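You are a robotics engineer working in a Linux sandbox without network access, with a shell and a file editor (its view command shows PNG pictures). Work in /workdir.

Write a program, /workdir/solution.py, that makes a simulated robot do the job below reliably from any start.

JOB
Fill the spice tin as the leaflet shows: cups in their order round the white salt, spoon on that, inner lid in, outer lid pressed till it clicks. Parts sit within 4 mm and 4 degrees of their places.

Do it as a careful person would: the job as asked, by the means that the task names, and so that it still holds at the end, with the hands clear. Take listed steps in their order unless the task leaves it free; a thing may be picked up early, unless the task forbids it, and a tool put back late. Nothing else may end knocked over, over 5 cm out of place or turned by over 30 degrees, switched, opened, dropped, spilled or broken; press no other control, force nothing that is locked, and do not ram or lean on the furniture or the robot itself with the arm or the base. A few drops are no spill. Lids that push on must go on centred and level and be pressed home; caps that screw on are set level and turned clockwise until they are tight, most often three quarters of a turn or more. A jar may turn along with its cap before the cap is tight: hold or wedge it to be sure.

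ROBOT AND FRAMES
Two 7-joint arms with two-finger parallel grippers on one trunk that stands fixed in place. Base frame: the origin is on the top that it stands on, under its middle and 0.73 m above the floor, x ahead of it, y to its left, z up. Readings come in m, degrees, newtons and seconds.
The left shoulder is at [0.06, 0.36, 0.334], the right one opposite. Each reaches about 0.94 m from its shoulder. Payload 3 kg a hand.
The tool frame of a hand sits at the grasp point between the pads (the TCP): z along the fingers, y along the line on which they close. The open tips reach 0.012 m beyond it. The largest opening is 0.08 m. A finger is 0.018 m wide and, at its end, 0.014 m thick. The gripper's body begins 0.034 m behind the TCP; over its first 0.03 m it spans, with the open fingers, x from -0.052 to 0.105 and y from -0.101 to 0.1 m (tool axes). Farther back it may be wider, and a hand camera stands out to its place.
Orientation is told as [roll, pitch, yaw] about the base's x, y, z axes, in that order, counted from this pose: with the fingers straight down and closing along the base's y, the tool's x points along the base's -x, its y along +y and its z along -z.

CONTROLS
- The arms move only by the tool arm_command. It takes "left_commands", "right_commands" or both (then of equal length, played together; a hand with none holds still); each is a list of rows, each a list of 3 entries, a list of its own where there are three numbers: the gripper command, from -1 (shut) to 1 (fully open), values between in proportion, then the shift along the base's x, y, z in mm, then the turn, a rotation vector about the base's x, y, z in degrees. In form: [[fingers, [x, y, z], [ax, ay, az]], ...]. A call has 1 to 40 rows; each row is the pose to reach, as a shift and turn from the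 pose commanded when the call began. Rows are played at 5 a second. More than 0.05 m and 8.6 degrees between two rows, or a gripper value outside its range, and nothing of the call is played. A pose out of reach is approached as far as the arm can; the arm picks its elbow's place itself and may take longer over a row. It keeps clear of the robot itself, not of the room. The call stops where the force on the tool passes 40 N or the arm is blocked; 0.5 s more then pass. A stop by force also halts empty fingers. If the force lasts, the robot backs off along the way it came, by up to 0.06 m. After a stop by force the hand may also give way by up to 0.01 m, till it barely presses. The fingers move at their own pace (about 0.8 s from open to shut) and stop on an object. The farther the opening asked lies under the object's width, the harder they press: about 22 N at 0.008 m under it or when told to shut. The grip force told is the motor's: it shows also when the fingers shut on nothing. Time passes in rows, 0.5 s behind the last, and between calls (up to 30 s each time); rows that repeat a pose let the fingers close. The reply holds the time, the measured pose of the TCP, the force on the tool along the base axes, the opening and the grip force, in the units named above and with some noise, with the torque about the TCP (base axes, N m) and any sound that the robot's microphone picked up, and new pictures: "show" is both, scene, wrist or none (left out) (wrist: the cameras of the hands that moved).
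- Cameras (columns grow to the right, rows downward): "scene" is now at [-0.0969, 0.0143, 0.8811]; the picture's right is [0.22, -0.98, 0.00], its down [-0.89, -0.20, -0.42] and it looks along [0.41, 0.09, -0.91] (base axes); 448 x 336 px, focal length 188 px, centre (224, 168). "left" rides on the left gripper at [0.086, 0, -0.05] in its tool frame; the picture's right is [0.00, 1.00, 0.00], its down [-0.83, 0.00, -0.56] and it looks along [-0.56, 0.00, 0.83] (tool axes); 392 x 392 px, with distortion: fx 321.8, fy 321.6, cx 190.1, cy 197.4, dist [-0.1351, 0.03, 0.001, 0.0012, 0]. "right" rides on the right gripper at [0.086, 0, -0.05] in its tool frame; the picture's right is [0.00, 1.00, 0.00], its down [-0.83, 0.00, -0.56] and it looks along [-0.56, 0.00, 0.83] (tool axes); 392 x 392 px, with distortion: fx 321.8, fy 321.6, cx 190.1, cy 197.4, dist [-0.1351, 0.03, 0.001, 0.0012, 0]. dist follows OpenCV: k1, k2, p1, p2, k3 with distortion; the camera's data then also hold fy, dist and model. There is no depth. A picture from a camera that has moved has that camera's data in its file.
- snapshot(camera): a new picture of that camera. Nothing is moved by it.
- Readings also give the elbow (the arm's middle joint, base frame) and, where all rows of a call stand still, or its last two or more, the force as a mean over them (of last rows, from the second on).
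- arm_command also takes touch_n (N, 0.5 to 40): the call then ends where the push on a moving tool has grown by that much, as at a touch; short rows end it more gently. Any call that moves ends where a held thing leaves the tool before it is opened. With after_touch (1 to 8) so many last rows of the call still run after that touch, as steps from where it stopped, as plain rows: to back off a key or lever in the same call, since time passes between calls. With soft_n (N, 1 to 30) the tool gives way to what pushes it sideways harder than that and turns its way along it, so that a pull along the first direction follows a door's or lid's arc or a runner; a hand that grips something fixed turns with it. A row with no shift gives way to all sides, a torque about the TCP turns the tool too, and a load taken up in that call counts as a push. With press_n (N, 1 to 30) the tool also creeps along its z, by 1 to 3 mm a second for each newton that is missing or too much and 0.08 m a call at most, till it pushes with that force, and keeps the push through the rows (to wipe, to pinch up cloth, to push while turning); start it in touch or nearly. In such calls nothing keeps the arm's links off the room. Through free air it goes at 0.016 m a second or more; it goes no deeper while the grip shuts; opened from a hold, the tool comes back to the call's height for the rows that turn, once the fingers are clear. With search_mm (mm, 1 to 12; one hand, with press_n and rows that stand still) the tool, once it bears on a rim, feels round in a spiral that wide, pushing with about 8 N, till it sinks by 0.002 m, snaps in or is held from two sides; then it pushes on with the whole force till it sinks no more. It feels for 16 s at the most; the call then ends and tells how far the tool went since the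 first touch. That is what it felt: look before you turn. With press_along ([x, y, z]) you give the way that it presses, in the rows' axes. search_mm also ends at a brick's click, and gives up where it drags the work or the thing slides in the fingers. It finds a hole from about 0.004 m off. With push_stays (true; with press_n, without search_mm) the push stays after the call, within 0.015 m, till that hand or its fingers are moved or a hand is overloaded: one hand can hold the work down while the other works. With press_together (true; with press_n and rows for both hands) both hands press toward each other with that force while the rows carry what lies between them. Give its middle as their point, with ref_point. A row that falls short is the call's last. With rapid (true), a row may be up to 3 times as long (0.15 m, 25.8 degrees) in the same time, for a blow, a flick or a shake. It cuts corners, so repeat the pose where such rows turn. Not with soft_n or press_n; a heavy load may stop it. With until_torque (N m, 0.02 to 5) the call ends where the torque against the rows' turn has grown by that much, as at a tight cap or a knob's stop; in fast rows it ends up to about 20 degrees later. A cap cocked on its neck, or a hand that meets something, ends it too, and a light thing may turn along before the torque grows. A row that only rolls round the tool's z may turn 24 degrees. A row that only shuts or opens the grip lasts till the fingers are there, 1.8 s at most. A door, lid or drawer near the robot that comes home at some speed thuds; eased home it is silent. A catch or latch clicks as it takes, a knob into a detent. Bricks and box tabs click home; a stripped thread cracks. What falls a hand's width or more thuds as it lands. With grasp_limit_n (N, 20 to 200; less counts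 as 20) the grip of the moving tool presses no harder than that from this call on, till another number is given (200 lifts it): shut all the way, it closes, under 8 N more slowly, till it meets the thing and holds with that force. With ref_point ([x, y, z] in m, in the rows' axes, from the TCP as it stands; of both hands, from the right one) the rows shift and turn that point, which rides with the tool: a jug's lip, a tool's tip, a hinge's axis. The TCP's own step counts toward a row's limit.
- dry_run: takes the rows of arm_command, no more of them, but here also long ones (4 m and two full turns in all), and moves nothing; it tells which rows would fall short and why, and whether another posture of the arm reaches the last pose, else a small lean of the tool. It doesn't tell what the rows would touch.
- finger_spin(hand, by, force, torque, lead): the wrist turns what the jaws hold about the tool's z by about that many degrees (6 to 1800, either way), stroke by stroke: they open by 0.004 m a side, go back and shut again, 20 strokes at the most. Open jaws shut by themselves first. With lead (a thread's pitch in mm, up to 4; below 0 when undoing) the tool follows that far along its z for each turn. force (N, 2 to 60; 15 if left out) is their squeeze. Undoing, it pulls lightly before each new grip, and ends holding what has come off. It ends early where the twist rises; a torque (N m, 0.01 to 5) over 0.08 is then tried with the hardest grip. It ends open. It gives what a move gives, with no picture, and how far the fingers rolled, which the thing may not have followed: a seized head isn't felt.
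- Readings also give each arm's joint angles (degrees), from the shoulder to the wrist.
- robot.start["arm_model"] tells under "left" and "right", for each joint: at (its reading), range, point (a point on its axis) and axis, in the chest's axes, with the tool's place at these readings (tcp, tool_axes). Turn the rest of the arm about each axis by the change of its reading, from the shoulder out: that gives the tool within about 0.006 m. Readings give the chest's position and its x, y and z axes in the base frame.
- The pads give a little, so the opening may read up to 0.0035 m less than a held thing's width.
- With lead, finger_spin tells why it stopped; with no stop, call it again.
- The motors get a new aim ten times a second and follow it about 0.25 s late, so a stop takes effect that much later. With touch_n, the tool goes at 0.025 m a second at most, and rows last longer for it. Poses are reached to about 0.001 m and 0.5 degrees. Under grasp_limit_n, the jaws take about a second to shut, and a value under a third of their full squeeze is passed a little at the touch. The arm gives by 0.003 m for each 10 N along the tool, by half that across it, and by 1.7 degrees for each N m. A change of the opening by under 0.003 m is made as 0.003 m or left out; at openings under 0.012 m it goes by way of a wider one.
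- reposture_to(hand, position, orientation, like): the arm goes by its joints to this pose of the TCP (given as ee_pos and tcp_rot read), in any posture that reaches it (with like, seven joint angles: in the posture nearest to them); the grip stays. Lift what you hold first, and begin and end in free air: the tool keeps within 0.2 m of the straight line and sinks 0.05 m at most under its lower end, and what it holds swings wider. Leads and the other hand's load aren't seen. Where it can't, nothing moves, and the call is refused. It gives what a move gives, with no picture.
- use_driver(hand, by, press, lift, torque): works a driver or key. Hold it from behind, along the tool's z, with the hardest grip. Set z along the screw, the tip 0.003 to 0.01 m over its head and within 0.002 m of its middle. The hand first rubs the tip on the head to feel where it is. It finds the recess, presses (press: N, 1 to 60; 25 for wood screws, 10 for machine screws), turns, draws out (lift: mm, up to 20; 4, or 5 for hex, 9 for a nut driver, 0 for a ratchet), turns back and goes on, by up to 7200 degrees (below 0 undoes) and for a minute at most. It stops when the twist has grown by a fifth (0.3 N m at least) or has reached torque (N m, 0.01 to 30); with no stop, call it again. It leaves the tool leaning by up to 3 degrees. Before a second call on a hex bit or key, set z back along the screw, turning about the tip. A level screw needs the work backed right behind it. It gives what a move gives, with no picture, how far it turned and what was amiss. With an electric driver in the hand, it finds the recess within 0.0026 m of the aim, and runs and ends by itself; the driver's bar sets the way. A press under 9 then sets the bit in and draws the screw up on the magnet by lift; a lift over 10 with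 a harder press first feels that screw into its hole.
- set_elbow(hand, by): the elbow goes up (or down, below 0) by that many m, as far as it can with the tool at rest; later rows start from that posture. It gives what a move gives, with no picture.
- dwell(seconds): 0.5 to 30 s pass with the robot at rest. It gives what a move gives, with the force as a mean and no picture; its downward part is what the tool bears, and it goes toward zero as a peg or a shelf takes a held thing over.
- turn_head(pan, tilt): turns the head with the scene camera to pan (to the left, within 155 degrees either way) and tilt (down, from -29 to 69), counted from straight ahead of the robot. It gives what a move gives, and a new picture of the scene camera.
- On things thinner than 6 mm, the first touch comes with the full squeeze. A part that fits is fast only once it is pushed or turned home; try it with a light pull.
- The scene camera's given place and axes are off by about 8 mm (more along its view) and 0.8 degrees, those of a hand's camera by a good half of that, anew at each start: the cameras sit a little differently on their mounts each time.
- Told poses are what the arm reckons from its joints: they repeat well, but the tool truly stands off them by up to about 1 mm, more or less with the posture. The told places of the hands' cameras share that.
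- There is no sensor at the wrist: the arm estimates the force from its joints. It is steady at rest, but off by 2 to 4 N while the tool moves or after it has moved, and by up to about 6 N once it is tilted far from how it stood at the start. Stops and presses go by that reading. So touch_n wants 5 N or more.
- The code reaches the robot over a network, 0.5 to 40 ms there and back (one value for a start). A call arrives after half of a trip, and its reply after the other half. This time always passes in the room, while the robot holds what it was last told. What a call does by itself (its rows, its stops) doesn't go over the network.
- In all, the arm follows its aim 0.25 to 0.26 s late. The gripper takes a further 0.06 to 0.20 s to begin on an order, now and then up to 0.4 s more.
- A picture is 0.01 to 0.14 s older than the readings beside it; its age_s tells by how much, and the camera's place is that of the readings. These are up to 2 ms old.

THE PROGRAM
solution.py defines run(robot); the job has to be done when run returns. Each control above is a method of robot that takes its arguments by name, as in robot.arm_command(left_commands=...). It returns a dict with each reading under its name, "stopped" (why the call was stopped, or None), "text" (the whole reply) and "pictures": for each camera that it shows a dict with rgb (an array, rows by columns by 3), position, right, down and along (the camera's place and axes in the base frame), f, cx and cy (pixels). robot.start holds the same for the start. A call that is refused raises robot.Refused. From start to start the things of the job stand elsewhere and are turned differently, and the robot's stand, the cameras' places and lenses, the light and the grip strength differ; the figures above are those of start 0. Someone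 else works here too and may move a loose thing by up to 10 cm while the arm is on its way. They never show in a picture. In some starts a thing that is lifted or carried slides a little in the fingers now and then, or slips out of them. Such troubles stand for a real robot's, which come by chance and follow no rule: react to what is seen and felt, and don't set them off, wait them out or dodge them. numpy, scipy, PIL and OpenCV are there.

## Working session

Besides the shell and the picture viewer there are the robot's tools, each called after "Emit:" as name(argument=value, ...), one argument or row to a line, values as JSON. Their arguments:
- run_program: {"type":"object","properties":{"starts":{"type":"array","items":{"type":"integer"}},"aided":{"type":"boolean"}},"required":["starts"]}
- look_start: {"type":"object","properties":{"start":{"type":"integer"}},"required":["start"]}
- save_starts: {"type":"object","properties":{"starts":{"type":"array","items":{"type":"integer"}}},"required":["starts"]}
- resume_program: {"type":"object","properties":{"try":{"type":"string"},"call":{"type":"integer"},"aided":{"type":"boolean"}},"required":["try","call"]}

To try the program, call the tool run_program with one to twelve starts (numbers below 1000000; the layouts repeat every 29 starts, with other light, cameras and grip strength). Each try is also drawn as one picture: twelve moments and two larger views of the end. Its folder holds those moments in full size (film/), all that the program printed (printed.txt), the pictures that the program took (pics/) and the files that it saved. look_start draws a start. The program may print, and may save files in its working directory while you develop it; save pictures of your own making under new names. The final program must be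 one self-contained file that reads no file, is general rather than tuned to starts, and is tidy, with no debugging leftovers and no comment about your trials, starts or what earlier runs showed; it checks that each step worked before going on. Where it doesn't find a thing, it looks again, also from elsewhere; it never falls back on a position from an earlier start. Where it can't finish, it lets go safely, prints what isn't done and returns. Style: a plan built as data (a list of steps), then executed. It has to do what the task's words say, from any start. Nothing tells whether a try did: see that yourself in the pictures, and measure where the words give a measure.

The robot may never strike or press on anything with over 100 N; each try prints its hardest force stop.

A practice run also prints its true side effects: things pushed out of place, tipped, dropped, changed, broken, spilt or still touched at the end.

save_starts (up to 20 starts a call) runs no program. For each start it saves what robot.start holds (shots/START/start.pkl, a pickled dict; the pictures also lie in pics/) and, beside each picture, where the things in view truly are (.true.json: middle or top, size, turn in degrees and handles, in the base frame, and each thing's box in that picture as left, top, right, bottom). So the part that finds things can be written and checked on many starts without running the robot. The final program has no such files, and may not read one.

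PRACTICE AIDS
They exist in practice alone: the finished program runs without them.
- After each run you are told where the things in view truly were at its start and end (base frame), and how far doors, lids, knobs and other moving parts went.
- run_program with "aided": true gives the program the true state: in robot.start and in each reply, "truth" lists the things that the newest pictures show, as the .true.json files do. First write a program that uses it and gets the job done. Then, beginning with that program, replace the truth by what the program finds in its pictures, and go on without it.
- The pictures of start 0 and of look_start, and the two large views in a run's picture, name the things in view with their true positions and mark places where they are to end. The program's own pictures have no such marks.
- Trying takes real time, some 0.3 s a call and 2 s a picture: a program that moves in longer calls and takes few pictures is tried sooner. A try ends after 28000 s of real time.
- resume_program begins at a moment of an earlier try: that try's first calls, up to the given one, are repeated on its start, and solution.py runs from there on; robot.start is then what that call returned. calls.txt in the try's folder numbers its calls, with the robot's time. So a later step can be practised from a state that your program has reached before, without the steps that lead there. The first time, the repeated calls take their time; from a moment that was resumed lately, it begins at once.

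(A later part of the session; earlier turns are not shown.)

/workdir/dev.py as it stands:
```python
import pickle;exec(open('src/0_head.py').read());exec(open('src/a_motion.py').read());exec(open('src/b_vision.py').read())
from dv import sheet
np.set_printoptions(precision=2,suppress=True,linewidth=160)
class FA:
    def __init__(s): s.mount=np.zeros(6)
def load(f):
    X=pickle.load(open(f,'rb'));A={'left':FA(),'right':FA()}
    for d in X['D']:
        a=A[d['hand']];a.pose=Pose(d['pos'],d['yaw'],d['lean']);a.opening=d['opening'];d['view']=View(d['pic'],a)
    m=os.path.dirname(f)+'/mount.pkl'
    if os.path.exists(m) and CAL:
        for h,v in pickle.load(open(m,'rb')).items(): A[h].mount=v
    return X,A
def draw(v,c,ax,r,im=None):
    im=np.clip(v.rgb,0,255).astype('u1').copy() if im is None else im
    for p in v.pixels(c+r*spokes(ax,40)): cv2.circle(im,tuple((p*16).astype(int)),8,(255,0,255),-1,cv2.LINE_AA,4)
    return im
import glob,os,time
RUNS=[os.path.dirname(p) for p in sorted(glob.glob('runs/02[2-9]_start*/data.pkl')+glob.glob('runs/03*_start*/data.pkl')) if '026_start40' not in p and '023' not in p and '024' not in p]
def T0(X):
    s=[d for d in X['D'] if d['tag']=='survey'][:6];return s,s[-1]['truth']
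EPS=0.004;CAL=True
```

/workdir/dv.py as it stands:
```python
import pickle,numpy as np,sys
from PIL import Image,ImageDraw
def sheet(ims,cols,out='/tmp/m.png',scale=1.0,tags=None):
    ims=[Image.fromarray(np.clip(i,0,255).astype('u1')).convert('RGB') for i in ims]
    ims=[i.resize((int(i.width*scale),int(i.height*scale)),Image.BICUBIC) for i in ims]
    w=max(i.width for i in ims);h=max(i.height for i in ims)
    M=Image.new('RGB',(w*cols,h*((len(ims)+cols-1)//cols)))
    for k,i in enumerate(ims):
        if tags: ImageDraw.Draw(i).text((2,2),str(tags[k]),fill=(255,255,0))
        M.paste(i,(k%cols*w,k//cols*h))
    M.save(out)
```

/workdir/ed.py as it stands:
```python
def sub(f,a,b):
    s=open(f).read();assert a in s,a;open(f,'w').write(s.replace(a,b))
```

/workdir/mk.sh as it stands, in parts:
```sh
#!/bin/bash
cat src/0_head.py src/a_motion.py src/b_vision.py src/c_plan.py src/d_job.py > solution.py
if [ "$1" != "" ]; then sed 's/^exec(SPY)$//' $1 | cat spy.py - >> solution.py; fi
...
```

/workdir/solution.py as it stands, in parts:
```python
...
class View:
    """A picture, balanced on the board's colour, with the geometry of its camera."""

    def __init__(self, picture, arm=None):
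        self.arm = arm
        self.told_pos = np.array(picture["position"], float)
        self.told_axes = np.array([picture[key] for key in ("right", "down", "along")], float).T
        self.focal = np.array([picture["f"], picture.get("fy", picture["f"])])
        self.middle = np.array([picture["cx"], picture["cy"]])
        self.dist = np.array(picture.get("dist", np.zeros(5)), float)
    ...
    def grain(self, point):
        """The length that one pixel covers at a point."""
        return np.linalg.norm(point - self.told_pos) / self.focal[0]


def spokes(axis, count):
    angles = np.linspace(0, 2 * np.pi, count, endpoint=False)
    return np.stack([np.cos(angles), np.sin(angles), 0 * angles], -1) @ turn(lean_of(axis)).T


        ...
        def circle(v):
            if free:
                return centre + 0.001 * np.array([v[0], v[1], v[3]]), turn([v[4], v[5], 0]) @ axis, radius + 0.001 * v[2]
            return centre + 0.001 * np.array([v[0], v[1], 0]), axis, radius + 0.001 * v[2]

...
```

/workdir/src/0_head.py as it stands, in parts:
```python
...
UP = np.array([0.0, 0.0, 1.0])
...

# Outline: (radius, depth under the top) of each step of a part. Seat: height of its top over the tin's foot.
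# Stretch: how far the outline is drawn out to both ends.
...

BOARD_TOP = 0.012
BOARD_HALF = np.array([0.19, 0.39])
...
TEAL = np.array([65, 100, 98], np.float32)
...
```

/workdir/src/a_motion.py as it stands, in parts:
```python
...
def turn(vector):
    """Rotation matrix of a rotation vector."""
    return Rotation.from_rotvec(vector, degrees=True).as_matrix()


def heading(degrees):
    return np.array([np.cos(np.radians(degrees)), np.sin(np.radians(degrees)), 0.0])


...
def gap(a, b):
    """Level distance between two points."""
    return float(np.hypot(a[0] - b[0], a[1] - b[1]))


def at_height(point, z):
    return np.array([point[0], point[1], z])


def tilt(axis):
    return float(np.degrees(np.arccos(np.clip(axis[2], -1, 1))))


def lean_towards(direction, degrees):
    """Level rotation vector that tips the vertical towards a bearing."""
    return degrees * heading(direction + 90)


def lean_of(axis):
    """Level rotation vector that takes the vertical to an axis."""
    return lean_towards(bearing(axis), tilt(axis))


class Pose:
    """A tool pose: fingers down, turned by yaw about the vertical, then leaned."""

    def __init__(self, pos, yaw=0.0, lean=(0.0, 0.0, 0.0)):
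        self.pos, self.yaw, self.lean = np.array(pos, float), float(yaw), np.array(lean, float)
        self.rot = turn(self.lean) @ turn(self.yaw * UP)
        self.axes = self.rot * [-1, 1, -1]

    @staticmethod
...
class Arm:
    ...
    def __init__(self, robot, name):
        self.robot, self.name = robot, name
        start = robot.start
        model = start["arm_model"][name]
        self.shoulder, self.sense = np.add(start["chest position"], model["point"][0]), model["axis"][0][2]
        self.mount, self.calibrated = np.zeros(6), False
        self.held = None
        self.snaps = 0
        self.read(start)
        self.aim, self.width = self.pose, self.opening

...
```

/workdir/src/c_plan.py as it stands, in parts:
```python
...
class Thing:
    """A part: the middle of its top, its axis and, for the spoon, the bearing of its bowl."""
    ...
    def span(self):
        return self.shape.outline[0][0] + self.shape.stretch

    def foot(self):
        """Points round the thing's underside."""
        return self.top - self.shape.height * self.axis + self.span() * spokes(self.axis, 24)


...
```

View /tmp/m.png

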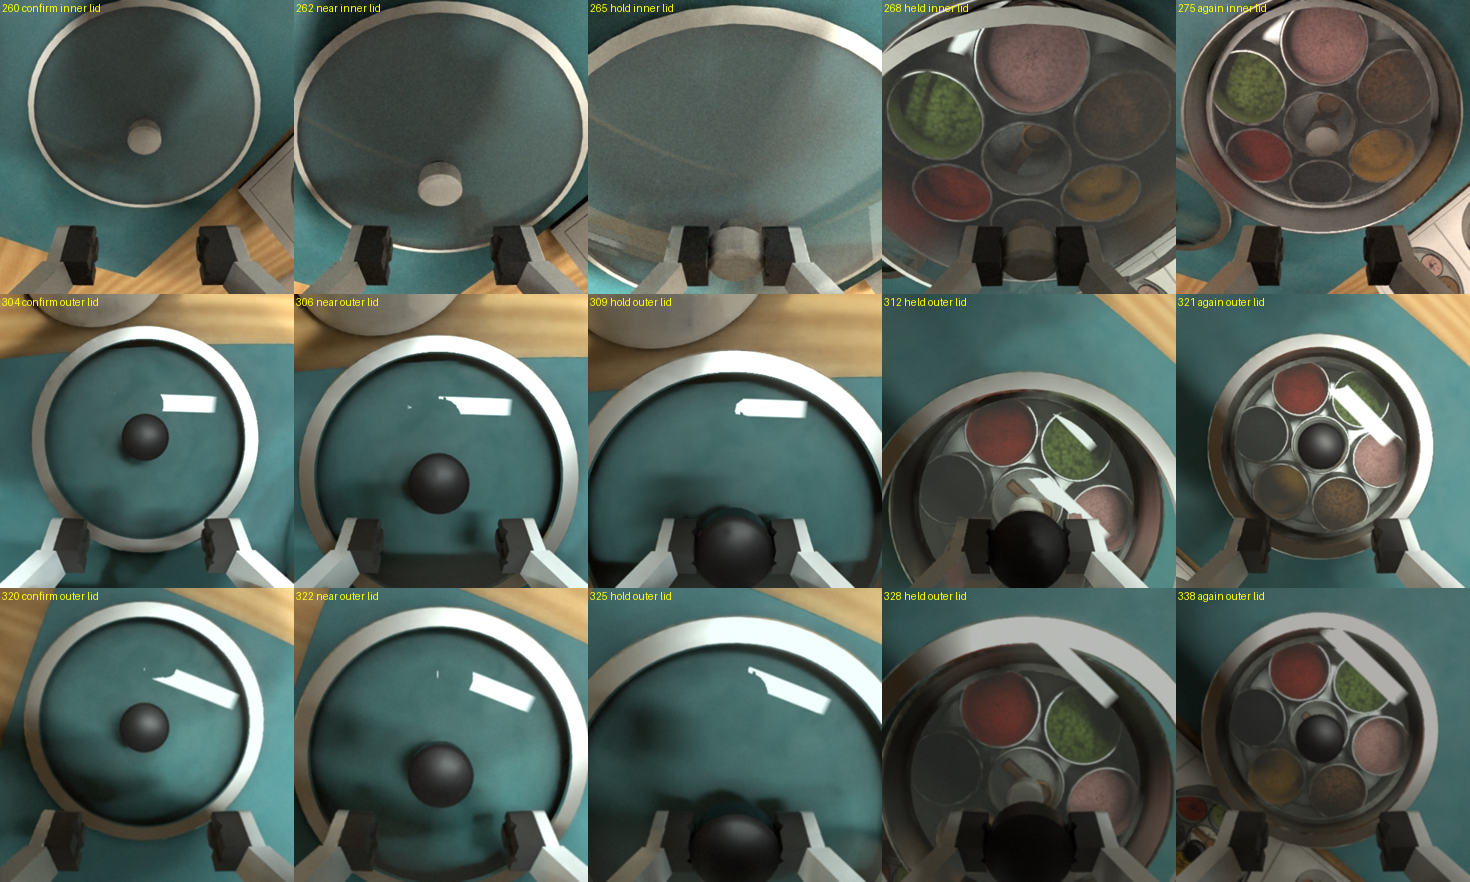

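```bash
cd /workdir && cp -r src src_v2 && cat > src/b_vision.py <<'E'
# ---------------------------------------------------------------- seeing

class View:
    """A picture, balanced on the board's colour, with the geometry of its camera."""

    def __init__(self, picture, arm=None):
        self.arm = arm
        self.told_pos = np.array(picture["position"], float)
        self.told_axes = np.array([picture[key] for key in ("right", "down", "along")], float).T
        self.focal = np.array([picture["f"], picture.get("fy", picture["f"])])
        self.middle = np.array([picture["cx"], picture["cy"]])
        self.dist = np.array(picture.get("dist", np.zeros(5)), float)
        rgb = cv2.GaussianBlur(picture["rgb"].astype(np.float32), (0, 0), 0.6)
        red, green, blue = np.moveaxis(rgb, -1, 0)
        self.teal = (green > 1.22 * red + 2) & (blue > 1.08 * red) & (blue < 1.35 * green)
        self.rgb = rgb * (TEAL / np.median(rgb[self.teal], axis=0)) if self.teal.mean() > 0.02 else rgb
        slope = np.tensordot([1j, 1], np.gradient(np.log(self.rgb + 12), axis=(0, 1)), 1)
        doubled = (slope * slope).sum(-1)
        self.slopes = np.dstack([doubled.real, doubled.imag, (np.abs(slope) ** 2).sum(-1)]).astype(np.float32)
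        self.clear = np.ones(rgb.shape[:2], np.uint8)
        if arm:
            self.hide_fingers(arm)

    def hide_fingers(self, arm):
        for side in (-1, 1):
            for inner, outer, low, high in ((-0.002, 0.018, 0.015, -0.014), (0.002, 0.034, -0.008, -0.036)):
                corners = [(x, side * (arm.opening / 2 + y), z)
                           for x in (-0.012, 0.012) for y in (inner, outer) for z in (low, high)]
                pixels = self.pixels(arm.pose.pos + corners @ arm.pose.axes.T)
                cv2.fillConvexPoly(self.clear, cv2.convexHull(np.clip(pixels, -500, 900).astype(np.int32)), 0)

    def pixels(self, points):
        """Where points show, given how the camera sits on its mount."""
        mount = self.arm.mount if self.arm else np.zeros(6)
        local = (points - self.told_pos - self.told_axes @ mount[:3]) @ (self.told_axes @ turn(mount[3:]))
        x, y = (np.clip(local[..., k] / np.maximum(local[..., 2], 1e-3), -1.6, 1.6) for k in (0, 1))
        k1, k2, p1, p2, k3 = self.dist
        r2 = x * x + y * y
        radial = 1 + r2 * (k1 + r2 * (k2 + r2 * k3))
        bent = (x * radial + 2 * p1 * x * y + p2 * (r2 + 2 * x * x), y * radial + p1 * (r2 + 2 * y * y) + 2 * p2 * x * y)
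        return np.stack(bent, -1) * self.focal + self.middle - 0.5

    def read(self, pixels, image):
        """An image's values at a two-dimensional array of pixels, and which of these are in sight."""
        pixels = pixels.astype(np.float32)
        return (cv2.remap(image.astype(np.float32), pixels, None, cv2.INTER_LINEAR),
                cv2.remap(self.clear, pixels, None, cv2.INTER_NEAREST) > 0)

    def edges(self, blur):
        """At each pixel, how clear an edge is near, as a vector at twice the angle of its normal."""
        slopes = cv2.GaussianBlur(self.slopes, (0, 0), blur)
        return slopes[..., :2] / (slopes[..., 2:] + 0.004)

    def grain(self, point):
        """The length that one pixel covers at a point."""
        return np.linalg.norm(point - self.told_pos) / self.focal[0]


def find_board(views):
    """The middle of the board: where a rectangle of its size covers the most teal."""
    points = grid(np.array([0.35, 0, BOARD_TOP]), 0.4, 0.75, 0.005)
    teal = np.max([np.multiply(*view.read(view.pixels(points), view.teal)) for view in views], axis=0)
    cover = cv2.blur(teal, tuple(int(side) + 1 for side in BOARD_HALF[::-1] / 0.0025), borderType=cv2.BORDER_CONSTANT)
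    return at_height(points[cover > 0.997 * cover.max()].mean(0), 0) if cover.max() > 0.3 else None


def match(views, rim, shifts, slack):
    """How well the edges in the views follow a rim at each of its shifts: 1 at best."""
    total, count = np.zeros((2, len(shifts)))
    for view in views:
        middles = rim.mean(0) + shifts
        near = np.flatnonzero((np.abs(view.pixels(middles) - view.middle) < 1.15 * view.middle).all(-1))
        if len(near):
            edges = view.edges(slack / view.grain(middles[near].mean(0)))
            for part in np.array_split(near, len(near) // 4000 + 1):
                pixels = view.pixels(shifts[part, None] + rim)
                edge, seen = view.read(pixels, edges)
                along = (np.roll(pixels, 1, 1) - np.roll(pixels, -1, 1)) @ [1, 1j]
                total[part] -= ((edge @ [1, 1j] * along.conj() / (along + 1e-9)).real * seen).sum(1)
                count[part] += seen.sum(1)
    return total / np.maximum(count, 0.7 * len(rim))


def search(views, guesses, shifts, slack=0.0012):
    """Tries guesses of a thing's pose at each shift of a grid. Returns the local bests as (score, thing), in order."""
    scores = np.array([match(views, guess.rim()[::3], shifts.reshape(-1, 3), slack) for guess in guesses])
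    scores = scores.reshape(-1, *shifts.shape[:2])
    best = scores.max(0)
    tops = np.argwhere((best == maximum_filter(best, 9)) & (best > 0.1))
    found = [(best[i, j], guesses[scores[:, i, j].argmax()].shifted(shifts[i, j])) for i, j in tops]
    return sorted(found, key=lambda entry: -entry[0])


def trace(view, thing, band):
    """Follows the outermost clear edge in a band round a thing's rim.

    Returns a function that tells by how many pixels that edge misses the rim of the thing in another pose.
    """
    pixels = view.pixels(thing.rim())
    along = np.roll(pixels, -1, 0) - np.roll(pixels, 1, 0)
    normals = along[:, ::-1] * [-1, 1] / (np.linalg.norm(along, axis=1, keepdims=True) + 1e-9)
    reach = int(4 * max(band / view.grain(thing.top), 1.5)) + 4
    offsets = np.arange(reach, -reach - 1, -1) / 4
    colours, seen = view.read(pixels[:, None] + offsets[:, None] * normals[:, None], view.rgb)
    slope = 4 * np.linalg.norm(gaussian_filter1d(colours, 1.5, axis=1, order=1, mode="nearest"), axis=-1)
    inner = slope[:, 1:-1]
    crest = (inner > slope[:, :-2]) & (inner >= slope[:, 2:]) & (inner > np.maximum(4, 0.3 * slope.max(1, keepdims=True)))
    kept = seen.all(1) & crest.any(1)
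    edge = (pixels + offsets[1 + crest.argmax(1), None] * normals)[kept]
    return lambda other: ((edge - view.pixels(other.rim()[kept])) * normals[kept]).sum(1)


def fit(views, thing, freedom, bands=(0.003, 0.002, 0.0012, 0.001)):
    """Fits a thing's rim to the edges by the motions that it is free to make, and counts the rim points on them."""
    for band in bands:
        traces = [trace(view, thing, band) for view in views]

        def misses(v):
            moved = thing.moved(v[1:] @ freedom)
            return np.concatenate([miss(moved) - v[0] for miss in traces] + [3 * v[:1], 0.1 * v[1:]])

        best = least_squares(misses, np.zeros(1 + len(freedom)), loss="cauchy", f_scale=0.6)
        thing = thing.moved(best.x[1:] @ freedom)
    return thing, (np.abs(best.fun[:-len(best.x)]) < 0.9).sum() / RIM_POINTS


def calibrate(arm, views, tin):
    """Solves for the camera's seat on its mount from views of the tin's rim. Returns the tin, or None."""
    traces = []
    for view in views:
        guesses = [tin.shifted(rise * UP) for rise in np.arange(-0.018, 0.019, 0.003)]
        for _, guess in search([view], guesses, grid(0, 0.024, 0.024, 0.002), 0.0015)[:1]:
            seen, share = fit([view], guess, FLOAT)
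            if share > 0.45:
                traces.append(trace(view, seen, 0.0015))
    if len(traces) < 4:
        return None

    def misses(v):
        arm.mount = v[:6] * [0.001, 0.001, 0.001, 1, 1, 1]
        return np.concatenate([miss(tin.moved(v[6:8] @ SLIDE)) - v[8] for miss in traces] + [v[:3] / 4, v[3:6] / 0.3, 3 * v[8:]])

    best = least_squares(misses, least_squares(misses, np.zeros(9)).x, loss="cauchy", f_scale=0.8)
    return tin.moved(best.x[6:8] @ SLIDE) if np.median(np.abs(misses(best.x))) < 1.2 else None


def colour(views, thing):
    """The tint inside a thing's rim, and its brightness against the board's."""
    rim = thing.rim()[::4]
    points = rim.mean(0) + np.multiply.outer([0.2, 0.4, 0.6], rim - rim.mean(0))
    samples = np.vstack([rgb[seen] for rgb, seen in (view.read(view.pixels(points), view.rgb) for view in views)])
    rgb = np.median(samples, axis=0) if len(samples) else TEAL
    return (rgb + 3) / (rgb.sum() + 9), rgb.sum() / TEAL.sum()


E
python3 - <<'E'
from ed import sub
f='src/0_head.py'
s=open(f).read();a=s.index('# Outline: (radius');b=s.index('BOARD_TOP =')
s=s[:a]+'''# Outline: (radius, depth under the top) of each step of a part. Rim: the same of the edge that shows in pictures.
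# Seat: height of its top over the tin's foot. Stretch: how far the outline is drawn out to both ends.
Shape = namedtuple("Shape", "height outline rim seat stretch", defaults=[0.0])
TIN = Shape(0.070, [(0.0875, 0.0)], (0.087, 0.001), 0.070)
CUP = Shape(0.038, [(0.027, 0.0)], (0.0269, 0.0017), 0.042)
SPOON = Shape(0.010, [(0.010, 0.0)], (0.010, 0.0), 0.034, 0.012)
REST = Shape(0.008, [(0.007, 0.0)], None, None, 0.020)
INNER_LID = Shape(0.021, [(0.082, 0.018), (0.011, 0.0)], (0.082, 0.018), 0.063)
OUTER_LID = Shape(0.037, [(0.0915, 0.023), (0.016, 0.0)], (0.0915, 0.024), 0.098)
RIM_POINTS = 96

'''+s[b:];open(f,'w').write(s)
sub('src/a_motion.py','class Pose:','''def spokes(count):
    angles = np.linspace(0, 2 * np.pi, count, endpoint=False)
    return np.stack([np.cos(angles), np.sin(angles), 0 * angles], -1)


def grid(centre, half_x, half_y, step):
    xs, ys = np.meshgrid(np.arange(-half_x, half_x + 1e-9, step), np.arange(-half_y, half_y + 1e-9, step), indexing="ij")
    return centre + np.stack([xs, ys, 0 * xs], -1)


class Pose:''')
f='src/c_plan.py'
sub(f,'''        return self.top - self.shape.height * self.axis + self.span() * spokes(self.axis, 24)
''','''        return self.top + (self.span() * spokes(24) - self.shape.height * UP) @ self.frame().T

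    def frame(self):
        return turn(lean_of(self.axis)) @ turn(self.yaw * UP)

    def rim(self):
        """Points round the edge that shows in pictures, counterclockwise."""
        radius, depth = self.shape.rim
        points = SPOON_RIM if self.shape is SPOON else radius * spokes(RIM_POINTS)
        return self.top + (points - depth * UP) @ self.frame().T

    def rise(self, axis):
        """The height of the top over the lowest point, with such an axis."""
        return self.shape.height * axis[2] + self.shape.outline[0][0] * np.hypot(*axis[:2])

    def standing(self, floor, axis=UP, yaw=0.0):
        """The same thing at the origin, resting on a floor."""
        return Thing(self.name, self.shape, (floor + self.rise(axis)) * UP, axis, yaw)

    def shifted(self, shift):
        return Thing(self.name, self.shape, self.top + shift, self.axis, self.yaw)

    def moved(self, motion):
        """The same thing shifted (mm), rocked on its floor about x and y, and turned about its axis."""
        axis = turn([motion[3], motion[4], 0]) @ self.axis
        top = self.top + 0.001 * motion[:3] + (self.rise(axis) - self.rise(self.axis)) * UP
        return Thing(self.name, self.shape, top, axis, self.yaw + motion[5])


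# The motions that a fit may give to a thing.
SLIDE, SPIN, ROCK, FLOAT = (np.eye(6)[rows] for rows in ([0, 1], [0, 1, 5], [0, 1, 3, 4], [0, 1, 2, 3, 4]))
SPOON_RIM = np.vstack([np.linspace([-0.022, -0.0037, 0], [0.001, -0.0037, 0], 21),
                       [[0.012, 0, 0] + 0.01 * heading(angle) for angle in np.linspace(-150, 150, 48)],
                       np.linspace([0.001, 0.0037, 0], [-0.022, 0.0037, 0], 21),
                       np.linspace([-0.022, 0.0027, 0], [-0.022, -0.0027, 0], 6)])
''')
sub('dev.py',"exec(open('src/b_vision.py').read())","exec(open('src/b_vision.py').read());exec(open('src/c_plan.py').read())")
s=open('dev.py').read();a=s.index('def draw');b=s.index('import glob')
open('dev.py','w').write(s[:a]+'''def draw(v,things,im=None,k=1):
    im=np.clip(v.rgb,0,255).astype('u1').copy() if im is None else im
    if k!=1: im=cv2.resize(im,None,fx=k,fy=k,interpolation=cv2.INTER_CUBIC)
    for t in things:
        for p in (v.pixels(t.rim()[::2])+.5)*k-.5: cv2.circle(im,tuple((p*16).astype(int)),10,(255,0,255),-1,cv2.LINE_AA,4)
    return im
SH={'tin':TIN,'spoon':SPOON,'inner lid':INNER_LID,'outer lid':OUTER_LID}
NAMES={'tin':'spice tin','spoon':'spice spoon','inner lid':'inner lid','outer lid':'glass-topped lid'}
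def true(T,name,board=None):
    t=T.get(NAMES.get(name,name+' cup'))
    if not t: return None
    c=np.array(t['centre']);ax=UP;sh=SH.get(name,CUP)
    if t['tilt']>3 and board is not None: ax=turn(lean_towards(180 if c[0]<0.175 else 90*np.sign(c[1]-board[1]),t['tilt']))@UP
    th=Thing(name,sh,c+ax*sh.height/2,ax,t['yaw']+180 if name=='spoon' else 0);th.tilt=t['tilt'];return th
'''+s[b:])
E
cat > v1.py <<'E'
from dev import *
import dev;dev.CAL=False
from multiprocessing import Pool
def one(r):
    X,A=load(r+'/data.pkl');S,T=T0(X);t=time.time();V=[d['view'] for d in S]
    b=find_board(V);tt=true(T,'tin')
    P=search(V,[Thing('tin',TIN).standing(BOARD_TOP)],grid(b,0.2,0.3,0.003),0.002)
    out=f"{r[5:]:12s} {P[0][0]:.2f} {P[1][0]:.2f}";M={}
    for h in A:
        V=[d['view'] for d in X['D'] if d['tag']=='calib' and d['hand']==h]
        if V:
            c=calibrate(A[h],V,P[0][1]);M[h]=A[h].mount
            out+=f" {h[0]} {(c.top-tt.top)[:2]*1000 if c else None} {M[h]*[1e3,1e3,1e3,1,1,1]}"
    pickle.dump(M,open(r+'/mount.pkl','wb'))
    return out+f" {time.time()-t:.1f}s"
np.set_printoptions(precision=1)
for o in Pool(2).imap(one,RUNS): print(o,flush=True)
E
OMP_NUM_THREADS=1 python3 v1.py | awk 'NR%3==1 || /None/'
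```

```text
022_start16  0.91 0.38 l [-0.4  0. ] [ 0.6 -1.2  1.2 -0.4  0.  -0.4] r [-0.5  0.5] [-2.   1.6 -3.  -0.4  0.8 -0.7] 1.5s
025_start29  0.92 0.48 l [1.  0.4] [-2.  -4.1  1.9 -0.1  0.6 -0. ] 0.9s
025_start33  0.84 0.37 l [ 0.8 -0.1] [ 2.8 -1.3 11.   0.2  0.2 -0.3] r [-0.4 -0.1] [ 0.3 -3.  -0.4 -0.5 -0.1 -0.7] 1.6s
025_start36  0.81 0.38 l [0.8 0.2] [ 4.3 -4.  -2.7 -0.3  0.6 -0.4] r [ 0.2 -1. ] [-1.5  0.8  3.4 -0.2  0.3 -1. ] 1.5s
025_start39  0.93 0.49 l [1.6 0.3] [-2.5  1.8  2.5  0.5  0.7 -0.1] r [ 0.9 -1.4] [ 0.4  0.4 -3.5 -0.2  0.6 -0.8] 1.4s
026_start43  0.72 0.43 l [-1.4  0.3] [ -3.2   5.2 -12.1  -0.4   0.4   0. ] 0.8s
026_start49  0.91 0.46 l [-0.1  1.1] [-4.1 -0.6  1.4 -0.   0.8 -0.5] r [-1.5 -0.7] [-1.3  1.4 -4.1 -0.1  0.3 -0.6] 1.4s
027_start16  0.91 0.37 l [-0.6 -0.1] [ 0.5 -1.6  1.6 -0.5 -0.  -0.1] r [-0.4 -0.1] [-1.2  2.5 -3.7 -0.1  0.6 -0.5] 1.3s
027_start40  0.89 0.43 l [ 0.6 -0.4] [ 1.  -1.7  6.5 -0.2 -0.1  0. ] 0.8s
027_start46  0.92 0.42 l [ 1.1 -0.5] [-1.7 -1.4  1.8 -0.1  0.3 -0.7] r [ 0.3 -1.2] [ 3.  -3.2  5.9 -0.5 -0.3  0. ] 1.4s
```

```bash
cd /workdir && cat > v5.py <<'E'
from dev import *
from multiprocessing import Pool
import collections,sys
def one(r):
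    X,A=load(r+'/data.pkl');S,T=T0(X);b=find_board([d['view'] for d in S]);out=[];rng=np.random.default_rng(0)
    for d in X['D']:
        if d['tag'] not in('confirm','near','hold','held','again'): continue
        t=true(d['truth'],d['name'],b)
        if t is None or t.tilt>3: continue
        kind=d['name'] if d['name'] in SH else 'cup'
        if len(sys.argv)>1 and kind not in sys.argv[1].split(','): continue
        if kind=='cup' and d['tag'] in('hold','held'): kind='cup in' if d['opening']<.03 else 'cup out'
        if d['tag']=='again' and gap(t.top,true(d['truth'],'tin').top)<.08: kind+=' T'
        if kind=='tin': kind+=' '+(last if last in SH else 'cup')
        last=d['name'];v=d['view']
        P=search([v],[t.shifted(rng.uniform(-.003,.003,3)*[1,1,0])],grid(0,.012,.012,.001),0.0008)
        if not P: out.append((d['tag'],kind,r,d['n'],0,0,0,[99,99,0],[0,0,0,0]));continue
        f,sh=fit([v],P[0][1],SPIN if t.shape is SPOON else SLIDE)
        g,_=fit([v],f,FLOAT)
        R=Pose(d['pos'],d['yaw']).rot
        out.append((d['tag'],kind,r,d['n'],P[0][0],P[1][0] if len(P)>1 else 0,sh,[*((f.top-t.top)@R*1000)[:2],f.yaw-t.yaw],[*((g.top-t.top)@R*1000),tilt(g.axis)]))
    return out
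O=sum(Pool(2).map(one,RUNS),[]);pickle.dump(O,open('/tmp/O.pkl','wb'))
np.set_printoptions(precision=1)
G=collections.defaultdict(list)
for o in O: G[o[1],o[0]].append(o)
for k in sorted(G):
    g=G[k];s=np.array([o[4:7] for o in g])*100;e=np.array([o[7] for o in g]);f=np.array([o[8] for o in g]);bad=np.hypot(e[:,0],e[:,1])>3
    print(f"{k[0]:13s} {k[1]:7s} n{len(g):3d} sc {s[:,0].min():.0f}/{np.median(s[:,0]):.0f} 2nd {s[:,1].max():.0f} sh {s[:,2].min():.0f}/{np.median(s[:,2]):.0f} e {e[~bad].mean(0)}±{e[~bad].std(0)} bad {bad.sum()} free {np.median(f,0)}")
E
time OMP_NUM_THREADS=1 python3 v5.py
```

```text
cup           again   n 72 sc 78/90 2nd 59 sh 65/90 e [-0.3 -0.2  0. ]±[0.7 0.7 0. ] bad 0 free [-0.2 -0.2 -0.3  1.7]
cup           confirm n239 sc 79/88 2nd 51 sh 58/86 e [-0.2 -0.1  0. ]±[0.6 0.6 0. ] bad 2 free [-0.6 -0.1  0.7  1.2]
cup           near    n122 sc 41/89 2nd 42 sh 32/69 e [-0.6 -0.4  0. ]±[0.6 0.7 0. ] bad 2 free [-1.  -0.3  0.4  0.6]
cup T         again   n182 sc 40/74 2nd 52 sh 24/64 e [-0.3 -0.2  0. ]±[0.8 0.8 0. ] bad 9 free [-0.  -0.1 -0.6  1.6]
cup in        held    n182 sc 0/28 2nd 59 sh 0/14 e [-0.  -0.6  0. ]±[1.1 0.8 0. ] bad 56 free [-2.  -0.4  1.7  2.8]
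cup in        hold    n182 sc 0/30 2nd 46 sh 0/15 e [ 0.  -0.7  0. ]±[1.1 0.8 0. ] bad 37 free [-1.1 -0.6  0.5  1.3]
cup out       held    n 74 sc 33/49 2nd 84 sh 10/30 e [-0.3 -0.6  0. ]±[0.8 0.6 0. ] bad 2 free [-0.6 -0.7  0.4  1.2]
cup out       hold    n 54 sc 29/48 2nd 57 sh 16/28 e [-0.3 -0.5  0. ]±[0.6 0.6 0. ] bad 0 free [-0.5 -0.5  0.6  1.5]
inner lid     confirm n 22 sc 92/96 2nd 0 sh 89/95 e [-0.6 -0.1  0. ]±[0.7 0.7 0. ] bad 2 free [-0.6 -0.3 -0.7  0.2]
inner lid     held    n 22 sc 22/29 2nd 42 sh 3/10 e [-0.9 -0.6  0. ]±[0.9 0.7 0. ] bad 9 free [-0.7 -0.8 -0.4  3.6]
inner lid     hold    n 22 sc 21/30 2nd 47 sh 6/11 e [-0.5 -0.4  0. ]±[1.4 0.6 0. ] bad 4 free [-0.3 -0.4 -1.   0.3]
inner lid     near    n 12 sc 78/95 2nd 62 sh 50/64 e [-0.9 -0.1  0. ]±[0.8 0.5 0. ] bad 1 free [-0.7 -0.5 -1.3  0.3]
inner lid T   again   n 22 sc 76/85 2nd 0 sh 47/71 e [-0.9  0.1  0. ]±[0.8 0.8 0. ] bad 3 free [-1.2  0.1  0.   0. ]
outer lid     again   n  3 sc 51/52 2nd 48 sh 72/83 e [-0.8 -0.7  0. ]±[0.2 0.3 0. ] bad 0 free [-0.7 -1.4 -4.9  1. ]
outer lid     confirm n 22 sc 43/55 2nd 59 sh 16/60 e [-0.5 -0.3  0. ]±[0.8 1.  0. ] bad 6 free [-0.5 -0.6  0.   2. ]
outer lid     held    n 23 sc 0/20 2nd 29 sh 0/6 e [ 1.4 -1.1  0. ]±[0.7 0.8 0. ] bad 13 free [ 1.6 -1.1 -0.5  0. ]
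outer lid     hold    n 22 sc 0/20 2nd 33 sh 0/7 e [ 1.5 -0.5  0. ]±[0.9 0.7 0. ] bad 13 free [ 2.4 -0.5 -2.6  0.5]
outer lid     near    n 11 sc 31/56 2nd 54 sh 18/36 e [-0.5 -0.6  0. ]±[0.8 0.5 0. ] bad 2 free [-0.5 -1.6 -2.8  1.4]
outer lid T   again   n 21 sc 43/52 2nd 45 sh 42/79 e [-0.5  0.   0. ]±[0.8 0.9 0. ] bad 0 free [-0.3  0.2  0.   0. ]
spoon         again   n 22 sc 84/86 2nd 15 sh 64/77 e [-0.6 -0.3 -1.5]±[0.7 0.6 1.2] bad 0 free [ 0.4 -0.  -7.1  6.1]
spoon         confirm n 47 sc 70/82 2nd 27 sh 60/76 e [-0.8 -0.1 -0. ]±[0.8 0.7 0.6] bad 0 free [-0.7 -0.  -0.4 16.6]
spoon         held    n 45 sc 14/49 2nd 37 sh 2/32 e [-1.7 -0.4 -1.1]±[0.8 1.  3.1] bad 30 free [-5.4 -0.9  1.   8.3]
spoon         hold    n 46 sc 18/52 2nd 53 sh 3/29 e [-1.8 -0.7 -1.8]±[0.6 1.  3.9] bad 24 free [-3.6 -0.7  0.8 10.5]
spoon         near    n 27 sc 63/76 2nd 32 sh 58/75 e [-1.3 -0.5 -0.3]±[0.9 0.6 1. ] bad 1 free [ 0.1 -0.6 -2.8  3.8]
spoon T       again   n 24 sc 65/70 2nd 30 sh 54/65 e [-1.3 -0.   0.2]±[0.7 0.7 0.4] bad 4 free [-0.3  0.1 -0.4  7.1]
tin cup       confirm n182 sc 24/59 2nd 47 sh 9/33 e [-0.8  0.1  0. ]±[0.9 0.8 0. ] bad 9 free [-0.8  0.2  0.   0.4]
tin inner lid confirm n 22 sc 29/44 2nd 49 sh 7/20 e [ 0.5 -0.1  0. ]±[1.1 1.  0. ] bad 7 free [ 0.7 -0.2  0.6  2.1]
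tin outer lid confirm n 22 sc 27/47 2nd 56 sh 6/15 e [-0.5 -0.4  0. ]±[1.2 0.7 0. ] bad 14 free [7.  0.5 4.1 5.6]
tin spoon     confirm n 24 sc 17/29 2nd 29 sh 6/14 e [-1.2 -0.6  0. ]±[0.9 0.6 0. ] bad 10 free [-0.5 -0.7  0.   0.9]
real	1m22.823s
user	2m36.022s
sys	0m1.642s
```

```bash
cd /workdir && cat > v6.py <<'E'
from dev import *
import sys
O=pickle.load(open('/tmp/O.pkl','rb'));ims=[];tags=[];cache={}
for spec in sys.argv[1:]:
    kind,tag,n=spec.split(':');g=sorted([o for o in O if o[0]==tag and o[1]==kind],key=lambda o:-np.hypot(*o[7][:2]))[:int(n)]
    for o in g:
        if o[2] not in cache: cache[o[2]]=load(o[2]+'/data.pkl')[0]
        d=[d for d in cache[o[2]]['D'] if d['n']==o[3]][0];t=true(d['truth'],d['name'])
        R=Pose(d['pos'],d['yaw']).rot
        ims.append(draw(d['view'],[t]));tags.append(f"{o[2][5:]} {o[3]} {tag} {o[4]:.2f} {o[6]:.2f} {np.round(o[7],1)}")
sheet(ims,4,scale=.9,tags=tags)
E
python3 v6.py "cup T:again:3" "inner lid:confirm:1" "cup in:hold:2" "outer lid:confirm:2" "spoon:hold:1" "spoon T:again:1" "tin cup:confirm:1" "tin spoon:confirm:1"
```

```text
bash:  4984 Killed                     python3 v6.py "cup T:again:3" "inner lid:confirm:1" "cup in:hold:2" "outer lid:confirm:2" "spoon:hold:1" "spoon T:again:1" "tin cup:confirm:1" "tin spoon:confirm:1"
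```

View /tmp/m.png

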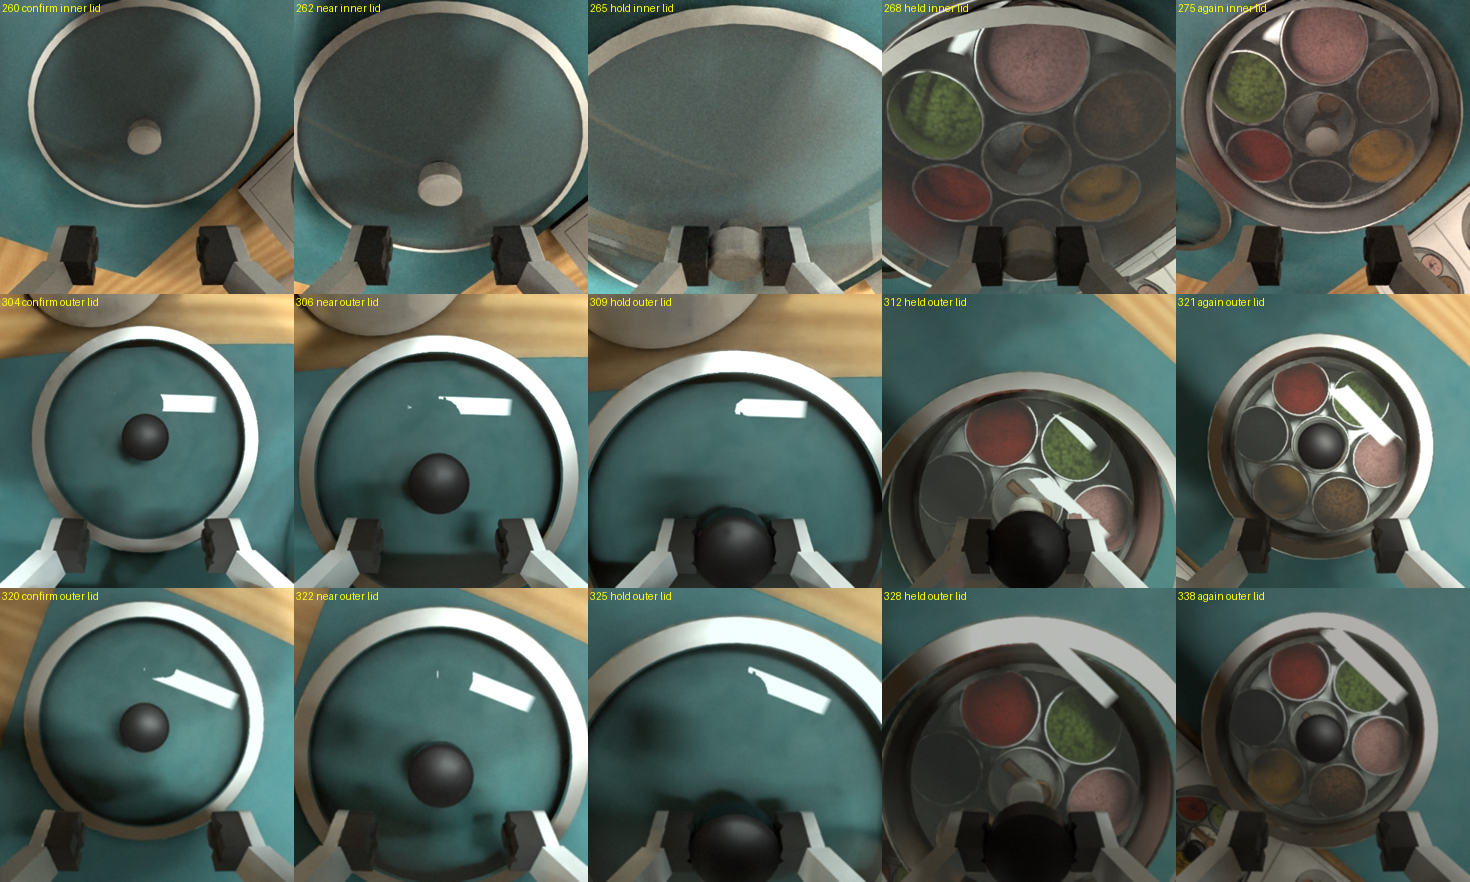

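```bash
cd /workdir && sed -i 's/        if o\[2\] not in cache: cache\[o\[2\]\]=load(o\[2\]+.\/data.pkl.)\[0\]/        cache={o[2]:load(o[2]+"\/data.pkl")[0]}/' v6.py && python3 v6.py "cup T:again:3" "inner lid:confirm:1" "cup in:hold:2" "outer lid:confirm:2" "spoon:hold:1" "spoon T:again:1" "tin cup:confirm:1" "tin spoon:confirm:1"
```

```text
(no output)
```

View /tmp/m.png

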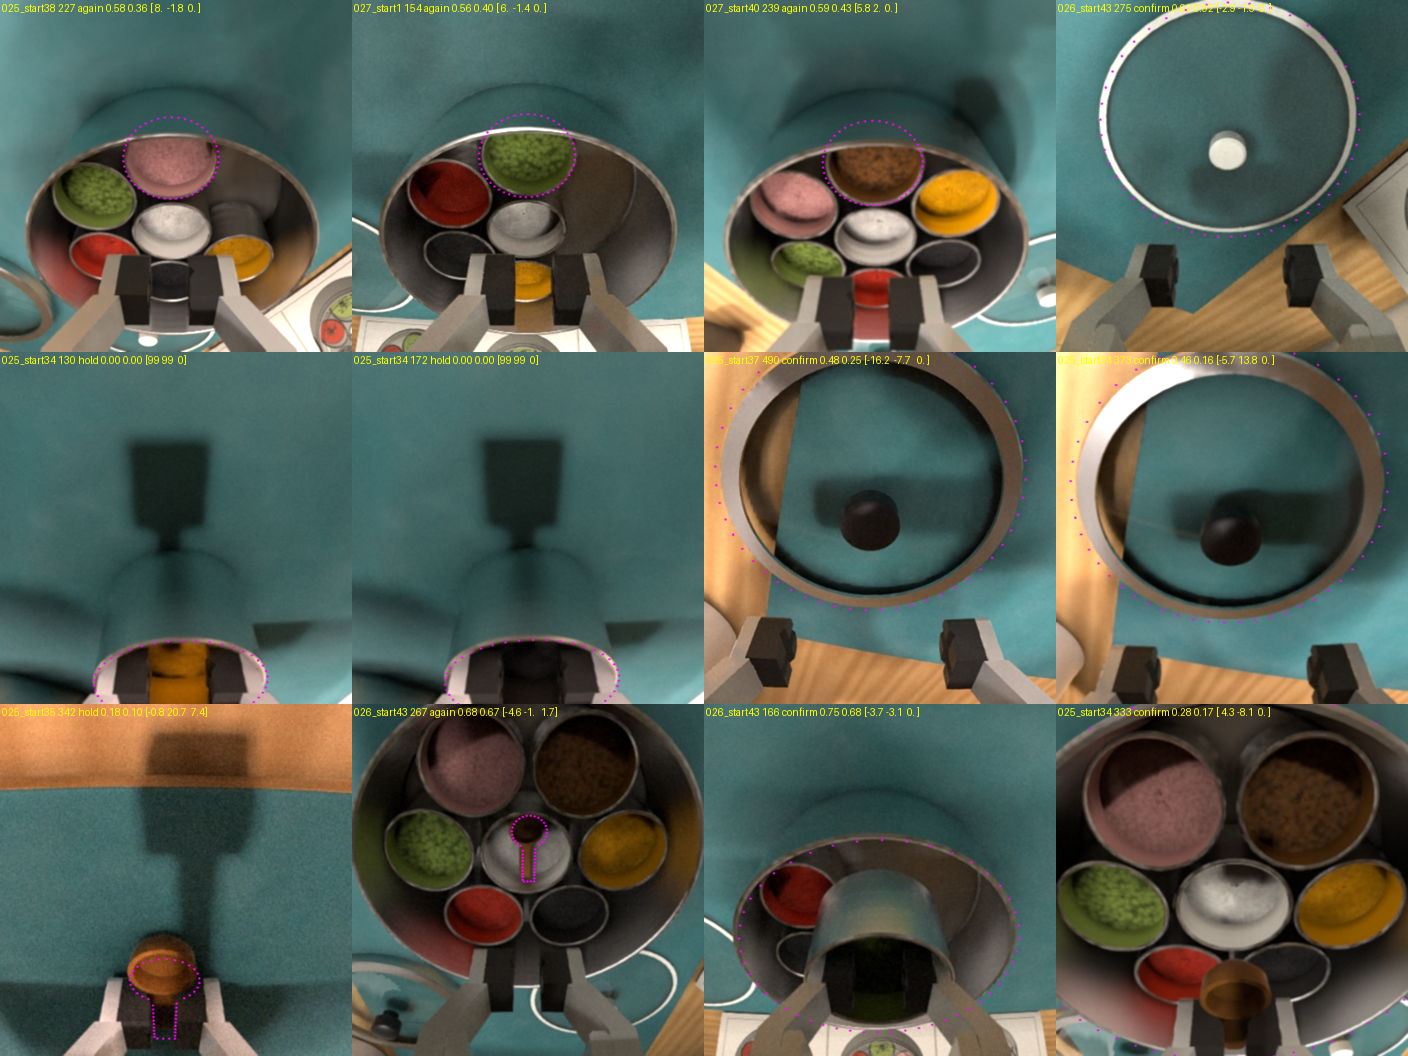

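```bash
cd /workdir && cat > v7.py <<'E'
from dev import *
from multiprocessing import Pool
# best possible mount from all well-seen things with true poses, with and without a focal scale
def one(r):
    X,A=load(r+'/data.pkl');S,T=T0(X);a=A['left'];m0=a.mount.copy();tr=[]
    for d in X['D']:
        if d['hand']!='left': continue
        names=['tin'] if d['tag'] in('calib','top') else [d['name']] if d['tag'] in('confirm','near') and d['name'] not in('tin','spoon','outer lid') else ['tin','inner lid'] if d['tag']=='survey' else []
        for n in names:
            t=true(d['truth'],n)
            if t is None or t.tilt>2: continue
            P=search([d['view']],[t],grid(0,.008,.008,.002),0.0015)
            if not P: continue
            f,sh=fit([d['view']],P[0][1],FLOAT)
            if sh>.55: tr.append((d,t,trace(d['view'],f,.0012)))
    out=f"{r[5:]:12s} {m0*[1e3,1e3,1e3,1,1,1]}"
    for wf in (1e3,1e-3):
        def mis(v):
            a.mount=v[:6]*[.001,.001,.001,1,1,1];o=[]
            for d,t,m in tr:
                w=d['view'];f=w.focal.copy();w.focal=f*(1+v[6]/100);o.append(m(t.shifted(.001*np.array([v[8],v[9],0])))-v[7]);w.focal=f
            return np.concatenate(o+[[wf*v[6]]])
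        b=least_squares(mis,np.r_[m0*[1e3,1e3,1e3,1,1,1],0,0,0,0],loss='cauchy',f_scale=1.5)
        out+=f" | {b.x[:8]} {np.median(abs(b.fun)):.2f}"
    return out
np.set_printoptions(precision=1)
for o in Pool(2).imap(one,['runs/026_start43','runs/025_start33','runs/022_start6','runs/022_start8','runs/025_start34','runs/025_start35','runs/027_start40','runs/027_start46']): print(o,flush=True)
E
OMP_NUM_THREADS=1 python3 v7.py
```

```text
026_start43  [ -3.2   5.2 -12.1  -0.4   0.4   0. ] | [ -2.4   6.3 -12.2  -0.2   0.2  -0.3  -0.   -0. ] 0.94 | [-2.3  6.1 -9.9 -0.3  0.2 -0.2 -1.5  0.2] 0.87
025_start33  [ 2.8 -1.3 11.   0.2  0.2 -0.3] | [ 3.5 -0.7 10.6  0.2 -0.2  0.  -0.   0.2] 0.57 | [ 3.5 -0.9 12.6  0.2 -0.2  0.  -1.1  0.3] 0.49
022_start6   [ 1.6 -0.5 -7.1 -0.1 -0.   0.1] | [ 3.6  0.4 -7.9  0.1 -0.5 -0.  -0.   0.1] 0.33 | [ 3.6  0.3 -7.3  0.1 -0.5 -0.  -0.3  0.1] 0.33
022_start8   [ 3.7  2.3  7.9 -0.2  0.1 -0.1] | [ 4.9  2.6  7.2 -0.2 -0.3  0.1 -0.   0.1] 0.32 | [ 5.   2.6  8.  -0.2 -0.3  0.1 -0.5  0.3] 0.30
025_start34  [-3.1 -8.   4.7  0.   0.2  1. ] | [-2.8 -6.8  3.1  0.2  0.2  0.7 -0.   0.2] 0.56 | [-2.7 -6.8  3.9  0.2  0.2  0.7 -0.5  0.3] 0.54
025_start35  [ 1.3 -2.8  1.1 -0.1  0.3 -0. ] | [ 3.7 -0.3  0.5  0.4 -0.4  0.  -0.   0.1] 0.94 | [ 3.8 -0.5  1.9  0.4 -0.4  0.  -0.8  0.2] 0.88
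027_start40  [ 1.  -1.7  6.5 -0.2 -0.1  0. ] | [ 2.3 -1.5  5.3 -0.1 -0.6  0.2 -0.   0.3] 0.54 | [ 2.3 -1.6  6.1 -0.1 -0.6  0.2 -0.5  0.3] 0.56
027_start46  [-1.7 -1.4  1.8 -0.1  0.3 -0.7] | [-0.8  0.6  1.8  0.3 -0.  -0.5 -0.   0.1] 0.62 | [-0.7  0.5  2.3  0.3 -0.1 -0.5 -0.4  0.1] 0.61
```

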